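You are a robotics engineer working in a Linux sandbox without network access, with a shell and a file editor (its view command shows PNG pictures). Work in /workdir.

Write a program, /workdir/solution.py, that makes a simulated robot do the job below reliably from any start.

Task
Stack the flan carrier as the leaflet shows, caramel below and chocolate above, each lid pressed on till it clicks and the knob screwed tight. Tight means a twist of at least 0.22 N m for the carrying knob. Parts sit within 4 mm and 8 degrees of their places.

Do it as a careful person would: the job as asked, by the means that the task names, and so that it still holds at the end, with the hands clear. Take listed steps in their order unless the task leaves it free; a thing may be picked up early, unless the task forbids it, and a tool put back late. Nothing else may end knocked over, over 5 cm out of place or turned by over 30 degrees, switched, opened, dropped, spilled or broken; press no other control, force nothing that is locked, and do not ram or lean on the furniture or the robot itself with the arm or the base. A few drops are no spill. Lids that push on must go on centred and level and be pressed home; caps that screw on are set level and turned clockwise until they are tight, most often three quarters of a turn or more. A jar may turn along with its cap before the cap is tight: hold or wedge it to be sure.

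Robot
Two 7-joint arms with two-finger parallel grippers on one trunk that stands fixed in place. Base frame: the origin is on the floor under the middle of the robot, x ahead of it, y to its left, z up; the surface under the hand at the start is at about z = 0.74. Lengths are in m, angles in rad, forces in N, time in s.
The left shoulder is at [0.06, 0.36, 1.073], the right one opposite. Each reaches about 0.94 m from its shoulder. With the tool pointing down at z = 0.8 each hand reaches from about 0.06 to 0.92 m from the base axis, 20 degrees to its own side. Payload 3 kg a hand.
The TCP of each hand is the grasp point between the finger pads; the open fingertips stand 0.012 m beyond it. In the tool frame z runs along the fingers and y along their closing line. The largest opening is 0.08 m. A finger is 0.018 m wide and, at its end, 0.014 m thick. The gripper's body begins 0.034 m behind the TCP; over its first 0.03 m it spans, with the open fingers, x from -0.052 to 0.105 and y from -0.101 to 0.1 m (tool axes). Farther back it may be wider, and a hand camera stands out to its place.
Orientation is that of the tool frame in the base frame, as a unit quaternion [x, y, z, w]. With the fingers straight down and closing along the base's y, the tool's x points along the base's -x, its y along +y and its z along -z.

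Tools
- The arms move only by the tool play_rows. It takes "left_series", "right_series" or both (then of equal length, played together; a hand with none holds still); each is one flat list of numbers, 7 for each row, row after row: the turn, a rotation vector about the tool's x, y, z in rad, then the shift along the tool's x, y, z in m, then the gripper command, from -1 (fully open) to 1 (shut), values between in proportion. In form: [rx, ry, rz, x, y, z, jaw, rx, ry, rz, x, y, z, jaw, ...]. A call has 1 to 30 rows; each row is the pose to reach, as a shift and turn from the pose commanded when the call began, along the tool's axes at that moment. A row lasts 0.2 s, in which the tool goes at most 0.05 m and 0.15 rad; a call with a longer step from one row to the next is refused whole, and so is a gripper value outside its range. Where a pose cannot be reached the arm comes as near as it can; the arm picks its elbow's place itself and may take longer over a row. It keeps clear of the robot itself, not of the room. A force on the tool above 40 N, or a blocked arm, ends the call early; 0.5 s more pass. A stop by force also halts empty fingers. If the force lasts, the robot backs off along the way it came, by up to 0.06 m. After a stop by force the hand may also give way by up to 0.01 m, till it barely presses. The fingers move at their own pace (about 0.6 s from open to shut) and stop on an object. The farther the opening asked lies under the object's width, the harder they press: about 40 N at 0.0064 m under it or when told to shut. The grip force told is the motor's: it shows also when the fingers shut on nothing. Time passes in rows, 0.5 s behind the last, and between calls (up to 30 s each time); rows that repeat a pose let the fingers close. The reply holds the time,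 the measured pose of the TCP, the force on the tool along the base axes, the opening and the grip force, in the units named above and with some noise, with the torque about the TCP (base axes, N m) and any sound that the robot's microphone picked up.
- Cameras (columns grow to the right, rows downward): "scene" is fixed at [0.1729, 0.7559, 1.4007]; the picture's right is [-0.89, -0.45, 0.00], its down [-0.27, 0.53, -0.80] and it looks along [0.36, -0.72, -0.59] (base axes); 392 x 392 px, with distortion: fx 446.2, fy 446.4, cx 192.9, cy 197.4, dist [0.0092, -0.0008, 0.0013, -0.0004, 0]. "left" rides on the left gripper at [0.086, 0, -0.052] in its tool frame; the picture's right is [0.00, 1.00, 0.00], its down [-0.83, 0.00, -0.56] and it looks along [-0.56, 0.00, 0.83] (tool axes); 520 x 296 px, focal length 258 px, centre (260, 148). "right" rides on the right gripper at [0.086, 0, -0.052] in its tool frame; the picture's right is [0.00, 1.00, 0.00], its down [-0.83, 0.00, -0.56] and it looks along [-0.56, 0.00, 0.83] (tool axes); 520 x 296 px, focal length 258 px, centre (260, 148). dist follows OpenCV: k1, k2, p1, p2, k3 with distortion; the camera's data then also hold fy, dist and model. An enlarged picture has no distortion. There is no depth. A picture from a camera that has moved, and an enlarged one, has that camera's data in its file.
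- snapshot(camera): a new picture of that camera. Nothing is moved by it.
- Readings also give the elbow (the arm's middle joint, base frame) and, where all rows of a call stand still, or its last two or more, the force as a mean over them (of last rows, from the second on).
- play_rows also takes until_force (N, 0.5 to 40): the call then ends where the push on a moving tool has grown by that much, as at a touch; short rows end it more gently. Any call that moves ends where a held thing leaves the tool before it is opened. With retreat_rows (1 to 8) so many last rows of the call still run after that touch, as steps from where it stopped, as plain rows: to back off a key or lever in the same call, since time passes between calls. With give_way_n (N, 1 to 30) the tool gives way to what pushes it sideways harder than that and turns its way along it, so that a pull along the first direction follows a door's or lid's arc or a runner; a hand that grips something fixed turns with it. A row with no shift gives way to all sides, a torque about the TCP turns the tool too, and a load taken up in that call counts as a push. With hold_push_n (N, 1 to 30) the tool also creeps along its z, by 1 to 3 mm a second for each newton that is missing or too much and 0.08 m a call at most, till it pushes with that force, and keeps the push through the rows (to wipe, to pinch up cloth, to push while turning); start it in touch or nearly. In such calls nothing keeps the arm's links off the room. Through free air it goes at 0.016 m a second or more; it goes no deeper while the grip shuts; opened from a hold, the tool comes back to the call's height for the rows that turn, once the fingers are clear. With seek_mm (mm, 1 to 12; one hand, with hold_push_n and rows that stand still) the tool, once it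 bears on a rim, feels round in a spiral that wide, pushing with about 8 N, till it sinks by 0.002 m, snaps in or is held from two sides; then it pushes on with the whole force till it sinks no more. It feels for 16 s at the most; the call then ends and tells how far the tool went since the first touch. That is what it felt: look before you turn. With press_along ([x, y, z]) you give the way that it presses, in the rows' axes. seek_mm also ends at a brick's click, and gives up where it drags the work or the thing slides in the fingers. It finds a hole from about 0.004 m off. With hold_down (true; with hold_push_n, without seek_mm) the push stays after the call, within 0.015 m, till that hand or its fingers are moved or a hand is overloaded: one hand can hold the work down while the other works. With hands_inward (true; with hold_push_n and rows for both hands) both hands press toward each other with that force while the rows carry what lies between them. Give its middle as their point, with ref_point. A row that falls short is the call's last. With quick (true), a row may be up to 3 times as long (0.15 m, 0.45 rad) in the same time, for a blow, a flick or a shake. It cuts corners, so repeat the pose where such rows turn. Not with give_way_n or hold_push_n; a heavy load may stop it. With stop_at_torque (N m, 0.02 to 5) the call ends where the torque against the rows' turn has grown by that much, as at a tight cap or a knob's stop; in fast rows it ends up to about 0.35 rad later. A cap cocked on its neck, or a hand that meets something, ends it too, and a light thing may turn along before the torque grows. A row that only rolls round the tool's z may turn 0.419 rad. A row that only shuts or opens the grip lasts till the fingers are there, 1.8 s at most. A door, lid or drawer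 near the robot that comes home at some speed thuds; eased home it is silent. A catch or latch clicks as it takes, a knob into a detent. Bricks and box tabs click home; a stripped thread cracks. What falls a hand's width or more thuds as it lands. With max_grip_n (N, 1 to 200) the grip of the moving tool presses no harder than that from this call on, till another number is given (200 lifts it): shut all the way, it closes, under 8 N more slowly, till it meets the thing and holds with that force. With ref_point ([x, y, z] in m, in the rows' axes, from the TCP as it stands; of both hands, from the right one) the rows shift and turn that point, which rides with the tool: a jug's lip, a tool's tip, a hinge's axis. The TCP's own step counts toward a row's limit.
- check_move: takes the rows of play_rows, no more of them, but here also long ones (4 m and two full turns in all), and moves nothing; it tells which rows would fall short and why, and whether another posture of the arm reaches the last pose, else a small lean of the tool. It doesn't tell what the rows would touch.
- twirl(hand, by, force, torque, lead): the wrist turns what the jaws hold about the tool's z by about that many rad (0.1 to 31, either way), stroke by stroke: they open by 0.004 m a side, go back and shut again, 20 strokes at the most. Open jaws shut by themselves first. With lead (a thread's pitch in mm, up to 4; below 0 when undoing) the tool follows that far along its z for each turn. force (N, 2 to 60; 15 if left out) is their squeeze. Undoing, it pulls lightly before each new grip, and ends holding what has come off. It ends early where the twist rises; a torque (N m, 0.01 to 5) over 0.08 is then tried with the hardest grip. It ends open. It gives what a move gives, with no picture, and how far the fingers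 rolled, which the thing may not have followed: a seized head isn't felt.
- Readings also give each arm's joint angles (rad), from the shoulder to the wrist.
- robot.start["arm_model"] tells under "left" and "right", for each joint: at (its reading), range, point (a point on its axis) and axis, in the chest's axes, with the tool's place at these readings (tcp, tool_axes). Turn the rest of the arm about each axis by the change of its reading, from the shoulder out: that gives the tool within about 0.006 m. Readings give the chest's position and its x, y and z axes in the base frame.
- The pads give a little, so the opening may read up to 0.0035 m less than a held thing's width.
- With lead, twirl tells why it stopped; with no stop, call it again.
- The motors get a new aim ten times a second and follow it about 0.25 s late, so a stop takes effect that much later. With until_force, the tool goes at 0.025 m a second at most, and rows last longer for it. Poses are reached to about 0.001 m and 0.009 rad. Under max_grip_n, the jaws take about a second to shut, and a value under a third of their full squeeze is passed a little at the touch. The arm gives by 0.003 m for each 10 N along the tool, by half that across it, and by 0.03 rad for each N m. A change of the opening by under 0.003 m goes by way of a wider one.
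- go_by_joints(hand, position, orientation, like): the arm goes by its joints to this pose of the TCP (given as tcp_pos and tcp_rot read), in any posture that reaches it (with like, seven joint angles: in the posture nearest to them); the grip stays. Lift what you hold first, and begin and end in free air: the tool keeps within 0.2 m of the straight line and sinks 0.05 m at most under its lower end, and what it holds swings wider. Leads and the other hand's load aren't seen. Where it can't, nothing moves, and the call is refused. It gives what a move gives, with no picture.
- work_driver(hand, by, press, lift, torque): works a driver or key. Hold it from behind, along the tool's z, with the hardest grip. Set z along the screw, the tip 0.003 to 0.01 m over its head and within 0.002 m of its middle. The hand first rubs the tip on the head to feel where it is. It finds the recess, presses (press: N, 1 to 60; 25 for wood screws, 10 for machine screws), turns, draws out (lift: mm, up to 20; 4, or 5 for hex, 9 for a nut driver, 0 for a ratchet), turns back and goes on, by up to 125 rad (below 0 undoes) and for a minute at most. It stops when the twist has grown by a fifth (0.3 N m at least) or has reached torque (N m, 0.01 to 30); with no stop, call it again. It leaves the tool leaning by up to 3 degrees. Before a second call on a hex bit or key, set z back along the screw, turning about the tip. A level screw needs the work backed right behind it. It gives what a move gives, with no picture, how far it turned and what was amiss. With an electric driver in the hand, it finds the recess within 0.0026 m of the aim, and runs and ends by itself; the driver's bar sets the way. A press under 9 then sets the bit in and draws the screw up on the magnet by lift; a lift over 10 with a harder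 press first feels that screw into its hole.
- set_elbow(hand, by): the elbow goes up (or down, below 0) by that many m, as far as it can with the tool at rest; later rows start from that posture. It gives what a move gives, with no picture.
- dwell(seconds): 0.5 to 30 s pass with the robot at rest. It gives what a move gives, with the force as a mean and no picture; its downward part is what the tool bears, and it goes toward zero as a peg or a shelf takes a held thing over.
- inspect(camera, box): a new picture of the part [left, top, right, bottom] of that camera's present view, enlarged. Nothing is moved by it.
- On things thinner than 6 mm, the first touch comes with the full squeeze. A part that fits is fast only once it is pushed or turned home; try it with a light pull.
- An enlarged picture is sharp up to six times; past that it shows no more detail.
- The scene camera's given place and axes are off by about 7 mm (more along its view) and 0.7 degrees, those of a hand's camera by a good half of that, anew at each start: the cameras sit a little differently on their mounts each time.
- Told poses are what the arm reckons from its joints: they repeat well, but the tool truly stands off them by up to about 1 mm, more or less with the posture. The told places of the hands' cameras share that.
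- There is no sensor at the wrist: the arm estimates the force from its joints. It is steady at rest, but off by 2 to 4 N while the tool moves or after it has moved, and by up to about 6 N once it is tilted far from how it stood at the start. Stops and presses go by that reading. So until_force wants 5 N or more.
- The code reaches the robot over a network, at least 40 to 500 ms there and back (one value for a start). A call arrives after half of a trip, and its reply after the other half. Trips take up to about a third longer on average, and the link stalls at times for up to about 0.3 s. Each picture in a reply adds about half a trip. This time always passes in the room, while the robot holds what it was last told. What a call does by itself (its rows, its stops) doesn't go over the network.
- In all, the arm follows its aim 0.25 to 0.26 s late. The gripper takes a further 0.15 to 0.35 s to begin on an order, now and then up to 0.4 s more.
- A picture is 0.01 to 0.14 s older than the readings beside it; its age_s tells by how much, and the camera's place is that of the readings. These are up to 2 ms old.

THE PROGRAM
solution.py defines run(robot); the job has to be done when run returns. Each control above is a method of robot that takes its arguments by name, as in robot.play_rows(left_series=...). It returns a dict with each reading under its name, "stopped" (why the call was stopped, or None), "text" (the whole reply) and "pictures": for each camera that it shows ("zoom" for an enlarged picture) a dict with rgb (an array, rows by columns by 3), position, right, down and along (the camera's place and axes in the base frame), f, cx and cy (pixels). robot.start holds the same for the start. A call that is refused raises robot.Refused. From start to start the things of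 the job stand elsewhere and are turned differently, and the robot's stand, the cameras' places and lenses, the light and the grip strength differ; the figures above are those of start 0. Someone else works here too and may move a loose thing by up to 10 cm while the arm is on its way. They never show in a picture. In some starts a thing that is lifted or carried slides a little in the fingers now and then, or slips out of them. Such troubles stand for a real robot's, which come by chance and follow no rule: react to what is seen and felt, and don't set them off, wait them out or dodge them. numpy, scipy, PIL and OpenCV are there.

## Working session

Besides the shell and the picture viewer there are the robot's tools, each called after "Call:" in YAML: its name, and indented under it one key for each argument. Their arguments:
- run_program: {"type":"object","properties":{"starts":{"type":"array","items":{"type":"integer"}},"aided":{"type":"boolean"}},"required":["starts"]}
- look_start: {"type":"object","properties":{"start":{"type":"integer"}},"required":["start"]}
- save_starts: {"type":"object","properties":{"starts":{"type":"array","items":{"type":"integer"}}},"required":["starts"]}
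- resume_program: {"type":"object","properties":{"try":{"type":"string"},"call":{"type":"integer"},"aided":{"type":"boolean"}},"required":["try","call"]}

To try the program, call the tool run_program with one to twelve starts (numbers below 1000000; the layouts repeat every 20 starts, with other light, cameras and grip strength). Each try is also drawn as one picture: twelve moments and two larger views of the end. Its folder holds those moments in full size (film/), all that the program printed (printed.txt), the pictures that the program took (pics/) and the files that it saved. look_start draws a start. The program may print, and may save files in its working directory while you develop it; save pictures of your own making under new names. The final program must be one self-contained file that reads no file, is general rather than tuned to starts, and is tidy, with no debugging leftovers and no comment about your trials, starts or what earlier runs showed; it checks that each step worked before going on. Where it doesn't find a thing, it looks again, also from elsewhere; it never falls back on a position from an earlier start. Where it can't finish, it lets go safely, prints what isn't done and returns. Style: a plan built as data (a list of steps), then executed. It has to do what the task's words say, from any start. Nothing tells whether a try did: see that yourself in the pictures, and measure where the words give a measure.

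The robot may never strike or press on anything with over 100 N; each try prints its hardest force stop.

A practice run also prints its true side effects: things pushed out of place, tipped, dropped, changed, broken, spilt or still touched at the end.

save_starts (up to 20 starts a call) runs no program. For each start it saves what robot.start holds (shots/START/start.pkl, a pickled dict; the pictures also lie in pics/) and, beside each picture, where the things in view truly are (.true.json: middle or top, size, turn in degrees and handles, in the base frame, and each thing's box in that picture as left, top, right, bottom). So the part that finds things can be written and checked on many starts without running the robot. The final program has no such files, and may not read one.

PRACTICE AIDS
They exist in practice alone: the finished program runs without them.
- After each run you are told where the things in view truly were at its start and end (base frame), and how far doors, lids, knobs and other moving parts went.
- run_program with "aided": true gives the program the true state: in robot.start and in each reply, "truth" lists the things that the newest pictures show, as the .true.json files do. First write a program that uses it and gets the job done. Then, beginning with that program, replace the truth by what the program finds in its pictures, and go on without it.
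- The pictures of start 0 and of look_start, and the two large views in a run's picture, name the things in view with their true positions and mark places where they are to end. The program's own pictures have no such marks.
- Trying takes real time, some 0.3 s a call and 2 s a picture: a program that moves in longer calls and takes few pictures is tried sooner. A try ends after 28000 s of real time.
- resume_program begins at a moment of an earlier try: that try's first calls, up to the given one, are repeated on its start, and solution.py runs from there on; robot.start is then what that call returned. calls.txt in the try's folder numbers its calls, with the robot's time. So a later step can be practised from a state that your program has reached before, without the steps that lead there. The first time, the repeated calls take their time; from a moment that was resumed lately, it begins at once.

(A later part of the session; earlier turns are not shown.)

```bash
cd /workdir; cat src/e_job.py; cat dev/debug.py
```

```text
# ---------------------------------------------------------------- the job

ROD_TOP = TABLE + BASE.height
LOWEST_OVER_ROD = ROD_TOP - 0.029
PROBES = ((0, 0), (0.0015, 0), (-0.0015, 0), (0, 0.0015), (0, -0.0015), (0.003, 0), (-0.003, 0))

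PLAN = [
    Step("thread", SHORT, 0.008),
    Step("thread", RACK, 0.028, 0),
    *[Step("seat", CARAMEL, 0.012, 0, ring) for ring in range(3)],
    *[Step("press", YELLOW, 0.0455, 0, ring) for ring in range(3)],
    Step("align", RACK, 0.028, 0),
    Step("thread", LONG, 0.05),
    Step("thread", RACK, 0.09, 1),
    *[Step("seat", CHOCOLATE, 0.074, 1, ring) for ring in range(3)],
    *[Step("press", RED, 0.1075, 1, ring) for ring in range(3)],
    Step("thread", WASHER, 0.112, drop=0.007),
    Step("align", RACK, 0.09, 1),
    Step("screw", KNOB, 0.12),
    Step("tighten", KNOB, 0.12),
]


def level_freedom(kind):
    return "xyc" if kind is RACK else "xy"


class Job:
    """Carries out the steps of the plan."""

    def __init__(self, robot):
        self.robot = robot
        self.scene = Scene(robot)
        self.last_seen = np.array([0.6, 0.1, TABLE])

    # ------------------------------------------------------------ taking parts

    def find(self, kind, placers, tried):
        """The part, arm and pose for a grip on a kind of part; searches if none is known."""
        scene = self.scene
        for _ in chain([None], scene.search(self.last_seen)):
            choice = scene.choose_grip(kind, placers, tried)
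            if choice:
                return choice
        raise Trouble(f"no {kind.name} was found that a hand can get at")

    def pick(self, kind, placers):
        """Grips a part of a kind, looking for it again on the way; returns the arm."""
        scene, tried = self.scene, []
        for _ in range(8):
            part, arm, grip = self.find(kind, placers, tried)
            log("grip", arm.side, part, f"yaw {math.degrees(grip.yaw):.0f} tilt {math.degrees(grip.tilt):.0f} room {clearance([grip], scene.obstacles(part), opening_for(kind)):.3f}")  #D
            self.last_seen = part.pos
            tried.append(grip)
            arm.set_opening(opening_for(kind))
            scene.travel(arm, hovering(grip))
            view = arm.look()
            scene.loose.remove(part)
            seen = fit(part, [view], level_freedom(kind), others=[*scene.stack.parts, *scene.loose])
            log("hover", seen, part)  #D
            rivals = [other for other in scene.notice(view) if other.kind is not kind and overlap(other, seen)]
            if not convincing(seen, view) or best([seen, *rivals]).score > seen.score + 0.1:
                scene.phantoms.append(part)
                continue
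            scene.loose = [other for other in scene.loose if not overlap(other, seen)]
            grip = replace(grip, pos=grip.pos + seen.pos - part.pos)
            if self.close_on(arm, seen, grip):
                return arm
            arm.go(arm.pose.at(hovering(grip).pos[2]))
            scene.loose.append(seen)
        raise Trouble(f"no {kind.name} could be gripped")

    def close_on(self, arm, part, grip):
        """Lowers the fingers round a part, shuts them and measures how it sits in them."""
        kind = part.kind
        if arm.feel(hovering(grip).raised(-0.01), grip) and arm.pos[2] > grip.pos[2] + 0.002:
            log("blocked", arm.pos)  #D
            return False
        seen = fit(part, [arm.look()], level_freedom(kind))
        log("level", seen, part)  #D
        if seen.score < 0.3:
            return False
        arm.settle(replace(grip, pos=grip.pos + seen.pos - part.pos))
        arm.shut()
        if not -0.0045 < arm.width - kind.grip_width < 0.002:
            log("width", arm.width)  #D
            arm.let_go(0.02)
            return False
        held = fit(seen, [arm.look()], level_freedom(kind), (0.003, 0.0012))
        arm.held, arm.lean = held if held.score > 0.3 else seen, grip.tilt
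        log("held", held, seen, in_tool(arm), arm.width)  #D
        return True

    def set_down(self, arm, placers):
        """Stands the held part on a free spot of the table."""
        scene = self.scene
        for _ in range(3):
            pose = scene.free_spot(arm, placers)
            scene.travel(arm, hovering(pose))
            view = arm.look()
            scene.notice(view, [arm.held])
            if gap(scene.free_spot(arm, placers).pos, pose.pos) < 0.01:
                break
        if not arm.feel(pose.raised(0.008), expected=0.006):
            arm.feel(pose.raised(-0.003), step=0.0015, expected=0.012)
        part = replace(arm.held, pos=at_height(arm.held.pos, TABLE), rot=spin(arm.held.yaw), score=SET_DOWN)
        arm.let_go()
        scene.loose.append(part)
        arm.go(arm.pose.at(HOVER))
        log("down", part)  #D

    def fetch(self, step):
        """Returns an arm that holds the step's part upright and can reach its place."""
        arms = self.scene.arms
        place = self.scene.stack.place_of(step).pos
        placers = [arm for arm in arms if gap(arm.shoulder, place) < 0.76] or [self.scene.nearest_arm(place)]
        for _ in range(4):
            arm = next((arm for arm in arms if arm.held), None) or self.pick(step.kind, placers)
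            if arm in placers and arm.lean == 0:
                return arm
            self.set_down(arm, placers)
        raise Trouble(f"the {step.kind.name} could not be brought within reach")

    # ------------------------------------------------------------ finding the place

    def goal_yaw(self, tier):
        """The lower rack is to face the reader as in the leaflet, the upper one to match the lower."""
        return self.scene.stack.yaws[0] if tier else self.scene.facing

    def yaw_for(self, arm, step):
        """How the hand is turned at a place: rings in line, and the rod clear of hand and camera."""
        place = self.scene.stack.place_of(step)
        easiest = arm.azimuth(place.pos) / 2
        if step.kind is RACK:
            return easiest + wrap(arm.pose.yaw + self.goal_yaw(step.tier) - arm.held.yaw - easiest, TAU / 3)
        if step.ring is None:
            return easiest
        outward = place.yaw + step.ring * TAU / 3
        return min((wrap(outward + rad(angle)) for angle in (144, -144, 32, -32)),
                   key=lambda yaw: abs(yaw - easiest))

    def check_load(self, arm, view):
        """Measures how far the held part has sunk in the fingers; if it sits badly, sets it down."""
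        held, kind = arm.held, arm.held.kind
        now = best(fit(held, [view], "zc" if kind is RACK else "z", reaches)
                   for reaches in ((0.0012,), (0.006, 0.003, 0.0012)))
        log("load", now, held, f"was {held.score:.2f}", arm.width)  #D
        arm.held = now
        hanging = arm.pos[2] - now.pos[2]
        if now.score < 0.5 * held.score or hanging > min(kind.grip_height + 0.006, kind.height + 0.008):
            self.set_down(arm, [arm])
            raise Trouble(f"the {kind.name} slid in the fingers")

    def hover(self, arm, step, height):
        """Brings the load to a height over its place, and measures both there."""
        scene = self.scene
        for _ in range(5):
            place = scene.stack.place_of(step)
            pose = arm.pose_for(at_height(place.pos, height), self.yaw_for(arm, step))
            if not arm.reaches(pose):
                raise Trouble(f"the {arm.side} hand no longer reaches the place")
            scene.travel(arm, pose)
            view = arm.look()
            self.check_load(arm, view)
            stack = scene.stack.measured(view, [arm.held])
            if not stack:
                scene.find_stack(arm)
                continue
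            scene.stack = stack
            if gap(stack.place_of(step).pos, place.pos) < 0.006:
                return view
        raise Trouble("the base could not be measured")

    def insert(self, arm, step, point, mouth, end, needed):
        """Lowers the load's underside at a point from the mouth's height to the end's.

        It has to get below the needed height; if it lands on the rim, it tries beside it.
        """
        yaw, arm.heard = self.yaw_for(arm, step), ""
        for ahead, aside in PROBES:
            aim = point + spin(yaw) @ [ahead, aside, 0]
            above = arm.pose_for(at_height(aim, mouth + 0.005), yaw)
            if arm.feel(above):
                log("touched above", arm.pos, above.pos)  #D
                break
            arm.settle(above)
            arm.feel(above.raised(end - mouth - 0.005), step=0.002, expected=min(needed - end, 0.006))
            log("insert", (ahead, aside), ((arm.held.pos - at_height(point, end)) * 1000).round(1), arm.force)  #D
            if arm.held.pos[2] < needed or arm.clicked:
                return
            arm.move(arm.pose.at(above.pos[2] + 0.005))
            self.check_load(arm, arm.look())
        raise Trouble(f"the {step.kind.name} would not go on")

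    def confirm(self, arm, step):
        """Looks at the stack, and books a step if its part is seen at its place."""
        scene = self.scene
        for view in scene.overlook(arm):
            stack = scene.stack.plus(step).found(view)
            if stack and stack.shows(step, view):
                scene.stack = stack
                return True
        return False

    def leave(self, arm, step):
        """Lets go, and rises clear of the stack to see that the part stays."""
        part = arm.held
        arm.let_go()
        if not self.confirm(arm, step):
            raise Astray(part, "is not at its place")

    def recover(self, step, part):
        """Looks for a part that has gone astray; tells whether it has done its step by itself."""
        scene = self.scene
        self.last_seen = part.pos
        arm = min(scene.arms, key=lambda arm: gap(arm.pos, part.pos))
        if step.action in ("thread", "seat") and gap(part.pos, scene.stack.place_of(step).pos) < 0.02:
            if self.confirm(arm, step):
                return True
        next(scene.search(part.pos))
        astray(part)  #D
        return False

    # ------------------------------------------------------------ the actions

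    def thread(self, step):
        """Slips a part over the rod and lets it down as far as the hand can follow."""
        scene, arm = self.scene, self.fetch(step)
        self.hover(arm, step, ROD_TOP + 0.025)
        end = max(TABLE + step.height + step.drop, LOWEST_OVER_ROD - (arm.pos[2] - arm.held.pos[2]))
        self.insert(arm, step, scene.stack.base.pos, ROD_TOP, end, ROD_TOP - 0.011)
        view = arm.look()
        stack = scene.stack.measured(view, [arm.held])
        if not stack or gap(stack.base.pos, arm.held.pos) > 0.005:
            raise Trouble(f"the {step.kind.name} is not on the rod")
        scene.stack = stack.turned(step.tier, arm.held.yaw) if step.kind is RACK else stack
        self.leave(arm, step)

    def seat(self, step):
        """Hangs a cup in its ring."""
        arm, z = self.fetch(step), TABLE + step.height
        self.hover(arm, step, z + 0.085)
        self.insert(arm, step, self.scene.stack.place_of(step).pos, z + 0.02, z - 0.005, z + 0.005)
        self.leave(arm, step)

    def press(self, step):
        """Sets a lid on the middle of its cup and presses till it clicks."""
        arm, z = self.fetch(step), TABLE + step.height
        view = self.hover(arm, step, z + 0.055)
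        stack = self.scene.stack
        cup = next(stack.place_of(other) for other in stack.steps
                   if (other.action, other.tier, other.ring) == ("seat", step.tier, step.ring))
        seen = fit(cup, [view], reaches=(0.003, 0.0012), others=[arm.held, *stack.parts])
        log("cup", seen, cup)  #D
        self.insert(arm, step, (seen if seen.score > 0.4 else cup).pos, z + 0.008, z - 0.005, z + 0.0045)
        for force in (10, 15, 20, 25, None):
            if arm.clicked:
                break
            if force is None:
                raise Trouble(f"the {step.kind.name} did not click")
            arm.move(arm.pose.raised(-0.006), step=0.0007, until_force=force)
            log("press", force, round((arm.held.pos[2] - z) * 1000, 1), arm.heard)  #D
        self.leave(arm, step)

    def align(self, step):
        """Turns a rack, which spins freely on the rod, till its cups are in line."""
        scene = self.scene
        arm = scene.nearest_arm(scene.stack.base.pos)
        for slack in (1.5, 2.5, 3.5, 4.5, 0):
            view = scene.find_stack(arm)
            if step.tier:
                scene.stack = scene.stack.with_lower_rack(view)
            off = wrap(self.goal_yaw(step.tier) - scene.stack.yaws[step.tier], TAU / 3)
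            log("off", round(math.degrees(off), 1))  #D
            if abs(off) < rad(2 if slack else 4):
                return
            if slack:
                self.swing(arm, step.tier, off + math.copysign(rad(slack), off))
        raise Trouble("the rack would not stay in line")

    def swing(self, arm, tier, angle):
        """Leads a lid round the rod by an angle, with its handle loose between the fingers."""
        scene, stack = self.scene, self.scene.stack
        lid = min((step for step in stack.steps if (step.action, step.tier) == ("press", tier)),
                  key=lambda step: gap(arm.shoulder, stack.place_of(step).pos))
        fork = Pose(stack.place_of(lid).pos + (lid.kind.grip_height + 0.002) * UP, self.yaw_for(arm, lid))
        arm.set_opening(lid.kind.grip_width + 0.016)
        scene.travel(arm, fork.raised(0.035))
        if not arm.feel(fork):
            arm.settle(fork)
            arm.set_opening(lid.kind.grip_width + 0.0015)
            arm.stay(2)
            axis = stack.base.pos
            arm.play([Pose(axis + spin(turned) @ (fork.pos - axis), fork.yaw + turned)
                      for turned in [*np.linspace(0, angle, 4 + int(abs(angle) / 0.045)), angle]],
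                     until_force=10)
            scene.stack = stack.turned(tier, stack.yaws[tier] + arm.pose.yaw - fork.yaw)
        arm.let_go()

    def screw(self, step):
        """Sets the knob on the thread and starts it."""
        scene, arm = self.scene, self.fetch(step)
        self.hover(arm, step, ROD_TOP + 0.025)
        self.insert(arm, step, scene.stack.base.pos, ROD_TOP, TABLE + step.height, ROD_TOP - 0.006)
        scene.stack = replace(scene.stack.plus(step), base=Part(BASE, at_height(arm.held.pos, TABLE)))
        arm.held = None
        rolled = 0.0
        for _ in range(8):
            reply = arm.read(self.robot.twirl(hand=arm.side, by=float(np.clip(42 - rolled, 4, 25)),
                                              force=20, torque=0.3, lead=1.25))
            rolled += reply["fingers rolled"]
            log("twirl", rolled, reply["stopped"], arm.pos)  #D
            if reply["stopped"] and rolled > 30:
                break
        arm.let_go(0.004)

    def tighten(self, step):
        """Turns the knob on till the pads slip on it, pressing down so that the base stays put."""
        scene = self.scene
        axis = scene.stack.base.pos
        arm = min(scene.arms, key=lambda arm: gap(arm.pos, axis))
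        arm.go(Pose(at_height(arm.pos, TABLE + step.height + KNOB.grip_height), arm.azimuth(axis) / 2 + 0.4))
        idle = np.mean([self.roll(arm) for _ in range(5)])
        arm.shut(max_grip_n=28)
        arm.feel(arm.pose.raised(-0.005), step=0.001, expected=0.006)
        push = {"hold_push_n": 8, "hold_down": True}
        arm.stay(5, **push)
        twists = []
        while len(twists) < 9 and sum(twists[-4:]) < 4 * 0.38:
            twists.append(self.roll(arm, **push) - idle)
        log("twists", np.round(twists, 2), round(idle, 2), arm.pos, arm.width)  #D
        arm.let_go(0.02)
        if np.mean(twists[-4:]) < 0.28:
            raise Trouble("the knob did not get tight")

    @staticmethod
    def roll(arm, **options):
        """Rolls the hand a little clockwise; returns the twist against it."""
        arm.play_rows([0, 0, 0.025, 0, 0, 0, arm.jaw] + [0, 0, 0.05, 0, 0, 0, arm.jaw] * 3, **options)
        return arm.twist

    # ------------------------------------------------------------ running the plan

    def carry_out(self, step):
        """Does one step, beginning it afresh after a mishap."""
        mishap = None
        for _ in range(6):
            log("==", step.action, step.kind.name, step.ring)  #D
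            try:
                if not (isinstance(mishap, Astray) and self.recover(step, mishap.part)):
                    getattr(self, step.action)(step)
                return
            except (Trouble, self.robot.Refused) as trouble:
                print(f"{step.action} {step.kind.name}: {trouble}")
                log("TROUBLE", trouble)  #D
                mishap = trouble
        raise mishap

    def finish(self):
        """Puts down what is still held and takes both hands away."""
        scene = self.scene
        if scene.stack and len(scene.stack.steps) > 17:  #D
            scene.stack.with_lower_rack(scene.find_stack(min(scene.arms, key=lambda arm: gap(arm.pos, scene.stack.base.pos))))  #D
        for arm in scene.arms:
            try:
                if arm.held:
                    self.set_down(arm, scene.arms)
                scene.park(arm)
            except (Trouble, self.robot.Refused) as trouble:
                print(f"Taking the {arm.side} hand away: {trouble}")


def run(robot):
    job, left = Job(robot), list(PLAN)
    try:
        job.scene.survey()
        while left:
            job.carry_out(left[0])
            left.pop(0)
    except (Trouble, robot.Refused) as trouble:
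        print("Stopped:", trouble)
    job.finish()
    if left:
        print("Not done: " + ", ".join(f"{step.action} {step.kind.name}" for step in left))
    else:
        print("The carrier is stacked and its knob is tight.")
    summary(job)  #D

# ---- development aids
import time as _time
_T = {"truth": [], "t": 0.0, "calls": 0, "t0": _time.time()}
def _fmt(x):
    if isinstance(x, np.ndarray): return str(np.round(x, 4).tolist())
    return str(x)
def _true(p):
    best = None
    for t in _T["truth"]:
        c = np.array(t["centre"], float)
        if "rack" in t["name"] and "cup rack" in t["name"]: c = c + 0.012 * heading(rad(t["yaw"] + 90))
        w = {"base": "base", "short spacer": "short", "long spacer": "long", "rack": "rack", "caramel cup": "caramel", "chocolate cup": "chocolate", "yellow lid": "lid", "red lid": "lid", "washer": "washer", "knob": "knob"}[p.kind.name]
        if w in t["name"] and gap(c, p.pos) < 0.015 and abs(t["foot_top_z"][0] - p.pos[2]) < 0.02:
            best = f" T({(p.pos[0]-c[0])*1e3:.1f},{(p.pos[1]-c[1])*1e3:.1f},{(p.pos[2]-t['foot_top_z'][0])*1e3:.1f})" + (f"y{t['yaw']}" if p.kind is RACK else "") + (f"tilt{t['tilt']}" if t["tilt"] else "")
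    return best or ""
def log(*items):
    out, prev = [], None
    for x in items:
        if isinstance(x, Part):
            if prev is None:
                out.append(f"{x.kind.name}@{x.pos[0]:.4f},{x.pos[1]:.4f},{x.pos[2]:.4f} s{x.score:.2f}" + (f" y{math.degrees(wrap(x.yaw-math.pi, TAU/3)):.1f}" if x.kind is RACK else "") + _true(x)); prev = x
            else:
                d = (prev.pos - x.pos) * 1e3; out.append(f"d({d[0]:.1f},{d[1]:.1f},{d[2]:.1f})" + (f" dy{math.degrees(wrap(prev.yaw-x.yaw)):.1f}" if x.kind is RACK else "")); prev = None
        else: out.append(_fmt(x))
    out = [o.replace(",0.7400", "") for o in out]
    _T.setdefault("log", []).append(f"[{_T['calls']} {_T['t']:.0f} {_time.time()-_T['t0']:.0f}] " + " ".join(out))
    open("log.txt", "a").write(_T["log"][-1] + "\n")
def in_tool(arm): return (arm.rot.T @ (arm.held.pos - arm.pos) * 1e3).round(1)
def traced(reply):
    _T["calls"] += 1
    if "truth" in reply and reply.get("pictures"): _T["truth"] = reply["truth"]
    return reply
def trace(arm, reply):
    if reply["t"] == 0: return
    _T["calls"] += 1; _T["t"] = reply["t"]
    extra = [l[:160] for l in reply["text"].split("\n") if l and not l.startswith(("stops so", "t:", "left_", "right_", "chest", "left joints", "right joints", "truth")) and "changed by as much as was asked" not in l]
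    if extra: log("   !", arm.side, arm.pos, extra)
def report(scene):
    log("lens", [((a.lens.shift*1e3).round(1).tolist(), np.degrees(a.lens.twist).round(2).tolist()) for a in scene.arms], "facing", round(math.degrees(scene.facing), 1), "cloud", len(scene.cloud))
    log("base", scene.stack.base)
    log("loose", " ".join(f"{p.kind.name}@{p.pos[0]:.3f},{p.pos[1]:.3f}:{p.score:.1f}" for p in scene.loose))
    np.save("cloud.npy", scene.cloud)
def summary(job):
    log("end", [round(math.degrees(wrap(y - math.pi, TAU/3)),1) for y in job.scene.stack.yaws], f"real {_time.time()-_T['t0']:.0f}s cpu {_time.process_time():.0f}s")
def astray(part):
    log("ASTRAY", part, [(t["name"], t["centre"], t["tilt"]) for t in _T["truth"] if gap(t["centre"], part.pos) < 0.15])
```

```bash
cd /workdir; awk -F'[][ ]' '$2>=322 && $2<=367' runs/025_start58/log.txt | cut -c1-220 | head -60; echo; awk -F'[][ ]' '$2>=319 && $2<=345' runs/025_start48/log.txt | cut -c1-220 | head -40
```

```text
[322 592 1069] VIEW right 0.0663
[322 592 1069] LANDED chocolate cup@0.5403,0.1142,0.8989 s0.97 base [0.5082, 0.0738, 0.74] [11] [3.1208, -1.0842] [('chocolate flan cup', (0.552, 0.05, 0.836), 6), ('chocolate flan cup', (0.511, 0.124, 0.834), 1), ('choc
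[324 595 1087] tier 1 rack@0.5079,0.0735,0.8300 s0.90 y20.7 T(-0.9,-1.2,3.0)y50.0tilt3 d(-0.3,-0.3,0.0) dy142.8 base@0.5077,0.0738 s0.62 T(-1.3,-1.2,0.0) d(-0.5,-0.0,0.0)
[324 595 1087]    seen chocolate cup@0.5158,0.1215,0.8140 s1.00 T(-1.2,-1.5,2.0)tilt4 cover 0.93
[324 595 1087]    seen chocolate cup@0.4628,0.0561,0.8140 s1.00 T(-2.2,-0.9,3.0)tilt3 cover 0.95
[324 595 1087] INPLACE
[324 595 1087] == seat chocolate cup 2
[324 595 1087] grip left chocolate cup@0.6031,0.2179 s16.37 T(-0.9,-1.1,0.0) yaw 0 tilt 0 room 0.026
[327 605 1140] hover chocolate cup@0.6048,0.2184 s0.98 T(0.8,-0.6,0.0) d(1.6,0.4,0.0)
[327 605 1141]    new chocolate cup@0.6048,0.2184 s0.88 T(0.8,-0.6,0.0)
[327 605 1141]    seen chocolate cup@0.6048,0.2184 s0.98 T(0.8,-0.6,0.0) cover 0.89
[329 610 1171] level chocolate cup@0.6048,0.2184 s0.78 T(0.8,-0.6,0.0) d(0.0,0.1,0.0)
[331 613 1183] held chocolate cup@0.6039,0.2178 s0.71 T(-0.1,-0.2,0.0) d(-0.9,-0.6,0.0) [1.3, -0.7, 37.0] 0.053
[333 616 1203] load chocolate cup@0.5446,0.0437,0.8999 s0.75 T(0.6,-0.3,0.9)tilt1 d(0.0,0.0,0.7) was 0.71 0.053
[333 616 1204] tier 1 rack@0.5098,0.0731,0.8300 s0.80 y25.6 T(1.0,-0.1,2.0)y-64.0tilt2 d(2.1,-0.6,0.0) dy-115.1 base@0.5092,0.0731 s0.44 T(0.2,0.1,0.0) d(1.5,-0.7,0.0)
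[335 619 1218] load chocolate cup@0.4652,0.0524,0.8993 s0.75 T(0.2,-0.6,0.3) d(0.0,0.0,-0.0) was 0.75 0.053
[335 619 1218] tier 1 rack@0.5096,0.0727,0.8300 s0.92 y10.0 T(0.8,-0.4,2.0)y-80.0tilt2 d(0.4,-0.4,0.0) dy-15.6 base@0.5078,0.0729 s0.71 T(-1.2,-0.1,0.0) d(-1.4,-0.2,0.0)
[337 621 1232] load chocolate cup@0.4608,0.0644,0.8992 s0.75 T(0.8,-0.6,1.2) d(0.0,0.0,-0.1) was 0.75 0.053
[337 621 1232] tier 1 rack@0.5097,0.0716,0.8300 s0.89 y43.5 T(1.8,-1.4,0.0)y-48.0 d(1.9,-1.3,0.0) dy33.5 base@0.5101,0.0711 s0.64 T(1.1,-1.9,0.0) d(2.3,-1.8,0.0)
[339 624 1249] load chocolate cup@0.4750,0.0384,0.8989 s0.75 T(-0.0,-0.6,0.9) d(0.0,0.0,0.1) was 0.75 0.053
[339 624 1249] tier 1 rack@0.5098,0.0737,0.8300 s0.94 y-57.6 T(1.6,0.9,0.0)y-26.0 d(-0.3,2.5,0.0) dy18.9 base@0.5108,0.0708 s0.56 T(1.8,-2.2,0.0) d(0.7,-0.3,0.0)
[341 627 1263] load chocolate cup@0.4886,0.0272,0.8991 s0.86 T(0.6,-0.8,1.1) d(0.0,0.0,0.1) was 0.75 0.053
[341 627 1263] tier 1 rack@0.5092,0.0720,0.8300 s0.91 y-5.4 T(0.9,-0.1,1.0)y23.0tilt1 d(-1.6,1.1,0.0) dy52.2 base@0.5097,0.0697 s0.68 T(1.7,-3.3,0.0) d(-1.1,-1.2,0.0)
[341 627 1263] TROUBLE the base could not be measured
[341 627 1263] == seat chocolate cup 2
[343 631 1283] load chocolate cup@0.5309,0.0274,0.8983 s0.71 T(-0.1,-0.6,1.3) d(0.0,0.0,-0.1) was 0.86 0.053
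[343 631 1284] tier 1 rack@0.5088,0.0720,0.8300 s0.90 y-43.6 T(-0.3,-0.6,2.0)y-15.0tilt1 d(-0.9,2.3,0.0) dy-38.3 base@0.5088,0.0719 s0.56 T(0.8,-0.1,0.0) d(-1.0,2.3,0.0)
[345 634 1300] load chocolate cup@0.4977,0.0254,0.8981 s0.91 T(0.7,0.4,0.1) d(0.0,0.0,-0.9) was 0.71 0.053
[345 634 1300] tier 1 rack@0.5092,0.0714,0.8300 s0.83 y28.9 T(1.4,-0.9,3.0)y-64.0tilt2 d(0.4,-0.6,0.0) dy-47.5 base@0.5092,0.0719 s0.59 T(1.2,-0.1,0.0) d(0.4,-0.1,0.0)
[346 636 1309] elbow left [0.019, 0.169, 0.646, 2.171, -0.131, 0.841, -0.508]
[347 637 1315]    ! left [0.4978, 0.0246, 0.97] ['left hand out of reach, approached as far as the arm can: row 1']
[349 640 1336] load chocolate cup@0.4668,0.0486,0.9006 s0.75 T(-0.2,-0.4,1.6) d(0.0,0.0,0.9) was 0.91 0.053
[349 640 1336] tier 1 rack@0.5095,0.0727,0.8300 s0.87 y16.1 T(1.8,0.4,2.0)y-79.0tilt2 d(0.4,0.9,0.0) dy-12.8 base@0.5103,0.0703 s0.62 T(2.3,-1.7,0.0) d(1.2,-1.5,0.0)
[351 643 1348] load chocolate cup@0.4648,0.0574,0.8988 s0.75 T(-0.2,-0.6,0.8) d(0.0,0.0,-0.0) was 0.75 0.053
[351 643 1348] tier 1 rack@0.5093,0.0712,0.8300 s0.85 y53.9 T(2.1,-1.4,2.0)y-37.0tilt1 d(-1.0,0.8,0.0) dy37.8 base@0.5098,0.0702 s0.59 T(1.8,-1.8,0.0) d(-0.5,-0.2,0.0)
[353 646 1363] load chocolate cup@0.4812,0.0305,0.8989 s0.79 T(0.2,-0.5,0.9) d(0.0,0.0,0.0) was 0.75 0.053
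[353 646 1363] tier 1 rack@0.5086,0.0719,0.8300 s0.86 y5.1 T(0.7,-0.3,2.0)y-84.0tilt2 d(-1.2,1.8,0.0) dy-48.8 base@0.5095,0.0696 s0.53 T(1.5,-2.4,0.0) d(-0.3,-0.6,0.0)
[353 646 1363] TROUBLE the base could not be measured
[353 646 1363] == seat chocolate cup 2
[355 650 1380] load chocolate cup@0.4621,0.0657,0.8993 s0.75 T(0.1,-0.3,0.3) d(0.0,0.0,-0.1) was 0.79 0.053
[355 650 1380] tier 1 rack@0.5077,0.0710,0.8300 s0.95 y12.9 T(0.1,-0.9,2.0)y-76.0tilt2 d(-1.8,1.4,0.0) dy7.8 base@0.5094,0.0698 s0.75 T(2.4,-2.2,0.0) d(-0.1,0.2,0.0)
[356 652 1387] elbow left [0.016, -0.007, 0.616, 2.361, 0.003, 0.785, 0.091]
[357 652 1392]    ! left [0.4627, 0.0654, 0.9694] ['left hand out of reach, approached as far as the arm can: row 1']
[359 654 1403] load chocolate cup@0.4629,0.0592,0.8997 s0.71 T(-0.1,-0.8,0.7) d(0.0,0.0,0.0) was 0.75 0.053
[359 654 1403] tier 1 rack@0.5075,0.0725,0.8300 s0.92 y53.4 T(-0.2,-0.5,2.0)y-157.0tilt1 d(-1.9,2.7,0.0) dy-79.5 base@0.5090,0.0708 s0.64 T(2.0,-2.2,0.0) d(-0.4,1.0,0.0)
[360 656 1411] elbow left [0.024, 0.007, 0.616, 2.347, -0.003, 0.787, 0.237]
[361 657 1416]    ! left [0.4639, 0.0597, 0.9695] ['left hand out of reach, approached as far as the arm can: row 1']
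[363 659 1428] load chocolate cup@0.4911,0.1152,0.8999 s0.71 T(0.1,-0.8,0.9) d(0.0,0.0,0.1) was 0.71 0.053
[363 659 1428] tier 1 rack@0.5078,0.0722,0.8300 s0.84 y-16.5 T(1.3,-1.3,3.0)y135.0tilt2 d(-1.2,1.5,0.0) dy-69.9 base@0.5083,0.0701 s0.78 T(1.3,-2.9,0.0) d(-0.7,-0.7,0.0)
[365 662 1448] load chocolate cup@0.5423,0.1027,0.8986 s0.75 T(0.3,-0.3,0.6) d(0.0,0.0,0.0) was 0.71 0.053
[365 662 1448] tier 1 rack@0.5080,0.0723,0.8300 s0.88 y-36.9 T(1.2,-1.4,1.0)y111.0tilt1 d(-0.3,2.2,0.0) dy-20.3 base@0.5074,0.0724 s0.50 T(0.4,-0.6,0.0) d(-0.9,2.4,0.0)
[367 665 1463] load chocolate cup@0.5515,0.0917,0.8984 s0.75 T(0.5,-0.3,0.4) d(0.0,0.0,-0.0) was 0.75 0.053
[367 665 1463] tier 1 rack@0.5087,0.0727,0.8300 s0.88 y-14.6 T(1.0,-0.6,2.0)y136.0tilt2 d(1.3,0.3,0.0) dy22.3 base@0.5076,0.0714 s0.45 T(0.6,-1.6,0.0) d(0.2,-1.0,0.0)
[367 665 1463] TROUBLE the base could not be measured
[367 665 1463] SKIPPED

[319 619 1090] VIEW right 0.0276
[319 619 1090] LANDED red lid@0.5059,0.1670,0.9013 s0.98 base [0.5456, 0.1326, 0.74] [13] [2.396, 2.387] [('flan lid', (0.589, 0.145, 0.797), 0), ('flan lid', (0.534, 0.084, 0.798), 0), ('flan lid', (0.51, 0.164, 0.797),
[321 622 1096] tier 1 rack@0.5436,0.1324,0.8300 s0.65 y-43.3 T(0.1,1.0,0.0)y107.0 d(-2.0,-0.1,0.0) dy-0.1 base@0.5446,0.1330 s0.68 T(0.6,2.0,0.0) d(-0.9,0.5,0.0)
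[321 622 1096]    seen red lid@0.5060,0.1689,0.8475 s1.00 T(3.0,2.9,1.5)tilt9 cover 0.96
[321 622 1096]    seen chocolate cup@0.5325,0.0850,0.8140 s1.00 T(1.5,2.0,0.0) cover 0.93
[321 622 1096]    seen chocolate cup@0.5900,0.1467,0.8140 s1.00 T(1.0,1.7,0.0) cover 0.85
[321 622 1096] INPLACE
[321 622 1096] == press red lid 1
[321 622 1097] grip right red lid@0.6820,-0.1869 s20.36 T(1.0,3.1,0.0) yaw -14 tilt 0 room 0.025
[323 628 1104] hover red lid@0.6825,-0.1879 s0.97 T(1.5,2.1,0.0) d(0.5,-1.0,0.0)
[323 628 1104]    new chocolate cup@0.7779,-0.1441 s0.45
[323 628 1104]    new red lid@0.6825,-0.1879 s0.97 T(1.5,2.1,0.0)
[323 628 1104]    seen red lid@0.6825,-0.1879 s0.97 T(1.5,2.1,0.0) cover 1.00
[326 635 1113] level red lid@0.6821,-0.1881 s0.96 T(1.1,1.9,0.0) d(-0.4,-0.2,0.0)
[329 638 1117] held red lid@0.6828,-0.1858 s0.96 T(0.8,2.2,0.0) d(0.7,2.3,0.0) [-0.0, 1.8, 23.3] 0.0149
[331 643 1126] load red lid@0.5348,0.0850,0.9028 s0.74 T(0.8,2.0,0.8)tilt1 d(0.0,0.0,0.1) was 0.96 0.0149
[331 643 1127] tier 1 rack@0.5439,0.1321,0.8300 s0.62 y-43.8 T(0.4,0.6,0.0)y107.0 d(-0.7,-0.9,0.0) dy-120.5 base@0.5439,0.1325 s0.69 T(-0.1,1.5,0.0) d(-0.7,-0.6,0.0)
[333 646 1133] load red lid@0.5073,0.1655,0.9025 s0.85 T(0.3,2.5,0.5) d(0.0,0.0,0.0) was 0.74 0.0149
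[333 646 1133] tier 1 rack@0.5430,0.1333,0.8300 s0.80 y-43.5 T(-0.6,1.8,0.0)y107.0 d(-1.0,0.8,0.0) dy120.2 base@0.5434,0.1332 s0.68 T(-0.6,2.2,0.0) d(-0.6,0.7,0.0)
[335 650 1140] load red lid@0.5342,0.0863,0.9028 s0.74 T(1.2,2.3,-0.2) d(0.0,0.0,-0.1) was 0.85 0.0149
[335 650 1141] tier 1 rack@0.5438,0.1319,0.8300 s0.59 y-43.8 T(0.3,0.4,0.0)y107.0 d(0.5,-1.3,0.0) dy-120.3 base@0.5437,0.1323 s0.66 T(-0.3,1.3,0.0) d(0.4,-0.9,0.0)
[337 654 1147] load red lid@0.5071,0.1656,0.9021 s0.83 T(1.1,1.6,0.1) d(0.0,0.0,0.1) was 0.74 0.0149
[337 654 1148] tier 1 rack@0.5434,0.1332,0.8300 s0.80 y-43.3 T(-0.1,1.7,0.0)y107.0 d(-0.3,0.8,0.0) dy120.5 base@0.5460,0.1322 s0.63 T(2.0,1.2,0.0) d(2.2,-0.1,0.0)
[339 658 1154] load red lid@0.5360,0.0851,0.9028 s0.74 T(1.0,2.1,-0.2) d(0.0,0.0,-0.1) was 0.83 0.0149
[339 658 1155] tier 1 rack@0.5440,0.1320,0.8300 s0.62 y-43.8 T(0.4,0.6,0.0)y107.0 d(-2.0,-0.2,0.0) dy-120.5 base@0.5438,0.1325 s0.64 T(-0.2,1.5,0.0) d(-2.2,0.3,0.0)
[339 658 1155] TROUBLE the base could not be measured
[339 658 1155] == press red lid 1
[341 661 1161] load red lid@0.5082,0.1666,0.9020 s0.87 T(1.2,2.6,-0.0) d(0.0,0.0,0.0) was 0.74 0.0147
[341 661 1162] tier 1 rack@0.5433,0.1336,0.8300 s0.83 y-43.3 T(-0.3,2.1,0.0)y107.0 d(-0.5,1.1,0.0) dy120.5 base@0.5458,0.1328 s0.67 T(1.8,1.8,0.0) d(2.0,0.3,0.0)
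[343 665 1169] load red lid@0.5353,0.0858,0.9026 s0.78 T(0.3,1.8,-0.4) d(0.0,0.0,-0.1) was 0.87 0.0147
[343 665 1169] tier 1 rack@0.5438,0.1322,0.8300 s0.63 y-43.8 T(0.2,0.7,0.0)y107.0 d(-2.0,-0.6,0.0) dy-120.5 base@0.5437,0.1327 s0.61 T(-0.3,1.7,0.0) d(-2.1,-0.1,0.0)
[345 669 1175] load red lid@0.5077,0.1660,0.9029 s0.87 T(0.7,2.0,-0.1)tilt1 d(0.0,0.0,0.1) was 0.78 0.0147
[345 669 1176] tier 1 rack@0.5434,0.1333,0.8300 s0.84 y-43.3 T(-0.1,1.8,0.0)y107.0 d(-0.3,0.7,0.0) dy120.5 base@0.5457,0.1323 s0.70 T(1.7,1.3,0.0) d(2.1,-0.4,0.0)
```

```bash
cd /workdir; cat dev/ov.py dev/show2.py dev/drops.py; cat exp/e5.py
```

```text
import sys; sys.path.insert(0,'/workdir/dev')
from data import *
import glob as _g
for f in sorted(_g.glob('/workdir/src/[a-d]*.py')): exec(open(f).read())
def log(*a): pass
def pic(run,n):
    return load(_g.glob(f'/workdir/runs/{run}/pics/{n:03d}_*.png')[0])
def draw(view,parts,others=(),k=2):
    im=cv2.resize((view.rgb*170).clip(0,255).astype(np.uint8),None,fx=k,fy=k,interpolation=cv2.INTER_CUBIC)
    for p in parts:
        _,px,n=outline(p,view,[*parts,*others])
        if not len(px): continue
        off,good=find_edges(view,p.kind.colour,px,n,max(0.0012*view.scale(p.middle),2))
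        for q,o,g in zip(px,off,good):
            ok=g and abs(o)<2*max(0.0003*view.scale(p.middle),0.5)
            cv2.circle(im,tuple(np.int32((q+0.5)*k*16-8)),12,(0,255,0) if ok else (255,0,255),-1,cv2.LINE_AA,4)
    return im[::-1,::-1]
def save(ims,cols,f='/tmp/m.png'):
    while len(ims)%cols: ims.append(np.zeros_like(ims[0]))
    Image.fromarray(np.vstack([np.hstack(ims[i:i+cols]) for i in range(0,len(ims),cols)])).save(f)
def tool(view):
    "TCP pose from the camera's told place"
    C=np.array([[0,1,0],[-0.8278,0,-0.561],[-0.561,0,0.8278]])
    R=view.told_axes.T@C
    return view.told_eye-R@[0.086,0,-0.052],R
def fingers(view,w):
    p,R=tool(view); view.fingers=[Part(FINGER,p+R@[0,y*(w/2+0.007),0.013],R@DOWN) for y in (-1,1)]
    return view
def shot(run,call):
    calls=[int(l.split()[0]) for l in open(f'/workdir/runs/{run}/calls.txt') if 'snapshot' in l]
    files=sorted(f for f in _g.glob(f'/workdir/runs/{run}/pics/*.png') if not f.split('/')[-1].startswith('000'))
    files.sort(key=lambda f:int(f.split('/')[-1].split('_')[0]))
    return load(files[max(i for i,c in enumerate(calls) if c<=call)])
def lenses_of(run):
    import re
    m=eval(re.search(r'lens (\[.*\]) facing',open(f'/workdir/runs/{run}/log.txt').read()).group(1)); L={}
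    for side,(s,t) in zip(('left','right'),m):
        L[side]=Lens(); L[side].balance(pics(run,side)[:11 if side=='left' else 7]); L[side].shift=np.array(s)/1e3; L[side].twist=np.radians(t)
    return L
def view_at(run,L,call,w):
    p=shot(run,call); return fingers(View(p,L['left' if 'left' in p['file'] else 'right']),w)
exec(open('/workdir/src/e_job.py').read().split('class Job')[0])
def stack_with(n,pos,yaws):
    return Stack(Part(BASE,np.array([*pos,0.74])),tuple(math.pi+rad(y) for y in yaws),tuple([s for s in PLAN if s.action not in('align','tighten')][:n]))
import sys; sys.path.insert(0,'/workdir/dev')
exec(open('/workdir/dev/ov.py').read())
cols=int(sys.argv[1]); ims=[]
for rc in sys.argv[2:]:
    run,c=rc.split(':'); p=shot(run,int(c)); im=np.ascontiguousarray(np.array(p['rgb'])[::-1,::-1,:3]); cv2.putText(im,rc,(5,20),0,0.6,(255,0,0),2); ims.append(im)
save(ims,cols)

# ---- practice only: lets parts fall on purpose
import random as _r
class Dropper:
    def __init__(self, robot):
        self._robot, self.job, self.phase = robot, None, None
        self.rng = _r.Random(int(abs(sum(robot.start["pictures"]["scene"]["rgb"].ravel()[::97].astype(int)))))
    def __getattr__(self, name): return getattr(self._robot, name)
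    def arm_drop(self):
        self.phase = self.rng.choice(["travel"] * 5 + ["hover"] * 2 + ["descent"] * 3); self.guarded = 0
    def play_rows(self, **kw):
        key = "left_series" if "left_series" in kw else "right_series"
        arm = self.job.scene.arms[key[0] == "r"]; rows = np.reshape(kw[key], (-1, 7)); k = None
        if self.phase and arm.held and arm.lean == 0:
            if "until_force" in kw:
                self.guarded += 1
                if self.phase == "hover": k = 0
                if self.phase == "descent" and self.guarded == 2: k = self.rng.randrange(0, max(1, int(len(rows) * 0.6)))
            elif self.phase == "travel" and len(rows) > 6: k = self.rng.randrange(2, len(rows) - 3)
        if k is None: return self._robot.play_rows(**kw)
        log("DROP", self.phase, k, len(rows), arm.held.kind.name); moving = self.phase == "travel"; self.phase = None
        wide = max(-1.0, 1 - (arm.width + 0.012) / 0.04)
        if moving:
            rows = rows[:k + 3].copy(); rows[k:, 6] = wide
            self._robot.play_rows(**{key: rows.ravel().tolist()})
        else:
            if k: self._robot.play_rows(**{**kw, key: rows[:k].ravel().tolist()}); _T["calls"] += 1
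            self._robot.play_rows(**{key: [0, 0, 0, 0, 0, 0, wide] * 3})
        _T["calls"] += 1
        return self._robot.play_rows(**{key: [0, 0, 0, 0, 0, 0, max(wide, 1 - (arm.held.kind.grip_width - 0.011) / 0.04)] * 3})

def run(robot):
    robot = Dropper(robot); job = robot.job = Job(robot); scene = job.scene
    scene.survey()
    hover = job.hover; want = [False]
    def hover2(*a):
        if want[0]: robot.arm_drop(); want[0] = False
        return hover(*a)
    job.hover = hover2
    def find(kind, placers, tried):
        for n, _ in enumerate(chain([None], scene.search(job.last_seen))):
            choice = scene.choose_grip(kind, placers, tried)
            if choice: return choice
            if n > 2: raise Trouble("not found")
    job.find = find
    missing = set()
    for step in PLAN:
        if step.action in ("align", "tighten") or (step.action == "press" and (step.tier, step.ring) in missing): continue
        want[0] = robot.rng.random() < {SHORT: .3, RACK: .25, LONG: .45, WASHER: 1, KNOB: 1}.get(step.kind, .45)
        done = False
        for attempt in range(3):
            log("==", step.action, step.kind.name, step.ring)
            try:
                if step.action == "screw":
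                    arm = job.fetch(step); job.hover(arm, step, ROD_TOP + 0.025)
                    job.insert(arm, step, scene.stack.base.pos, ROD_TOP, TABLE + step.height, ROD_TOP - 0.006); arm.let_go()
                else: getattr(job, step.action)(step)
                done = True; break
            except Astray as m:
                log("TROUBLE", m); part = m.part
                arm = min(scene.arms, key=lambda arm: gap(arm.pos, part.pos)); yaw = arm.pose.yaw; first = _T["calls"]; seen = {}
                try:
                    for a in (0, 70, -70):
                        pose = Pose(at_height(part.pos, 1.03) - 0.06 * heading(yaw + rad(a)), yaw + rad(a))
                        if arm.reaches(pose):
                            scene.travel(arm, pose); view = arm.look(); log("VIEW", arm.side, arm.width)
                            scene.notice(view)
                            for t in _T["truth"]: seen[t["name"], tuple(t["centre"])] = t["tilt"]
                    word = part.kind.name.split()[-1] if "lid" in part.kind.name else part.kind.name.split()[0]
                    log("LANDED", part, "base", scene.stack.base.pos, [len(scene.stack.steps)], np.array(scene.stack.yaws), [(k[0], k[1], t) for k, t in seen.items() if (word in k[0] and gap(k[1], part.pos) < 0.1) or t > 6])
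                    job.last_seen = part.pos
                    if step.action != "screw" and gap(part.pos, scene.stack.place_of(step).pos) < 0.02 and job.confirm(arm, step):
                        log("INPLACE"); done = True; break
                except (Trouble, robot.Refused) as t: log("TROUBLE", t)
                if not any(p.kind is step.kind and p.score > 0.6 for p in scene.loose): break
            except (Trouble, robot.Refused) as t:
                log("TROUBLE", t)
                if "not found" in str(t): break
        robot.phase = None
        if not done:
            log("SKIPPED"); missing.add((step.tier, step.ring))
            if any(a.held for a in scene.arms): break
            if step.kind in (SHORT, RACK, LONG):
                for kind in (KNOB, LONG, WASHER, RED, CHOCOLATE, RACK):
                    try:
                        arm = job.pick(kind, scene.arms); goal = arm.pose_for(at_height(scene.stack.base.pos, 0.9), 0.0)
                        robot.phase = "travel"; scene.travel(arm, goal); job.set_down(arm, scene.arms)
                    except Astray as m:
                        part = m.part; yaw = arm.pose.yaw; seen = {}
                        for a in (0, 70, -70):
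                            pose = Pose(at_height(part.pos, 1.03) - 0.06 * heading(yaw + rad(a)), yaw + rad(a))
                            if arm.reaches(pose):
                                scene.travel(arm, pose); view = arm.look(); log("VIEW", arm.side, arm.width)
                                for t in _T["truth"]: seen[t["name"], tuple(t["centre"])] = t["tilt"]
                        word = part.kind.name.split()[-1] if "lid" in part.kind.name else part.kind.name.split()[0]
                        log("LANDED", part, "base", scene.stack.base.pos, [len(scene.stack.steps)], np.array(scene.stack.yaws), [(k[0], k[1], t) for k, t in seen.items() if (word in k[0] and gap(k[1], part.pos) < 0.1) or t > 6])
                    except (Trouble, robot.Refused) as t: log("TROUBLE", t)
                break
    for arm in scene.arms: scene.park(arm)
```

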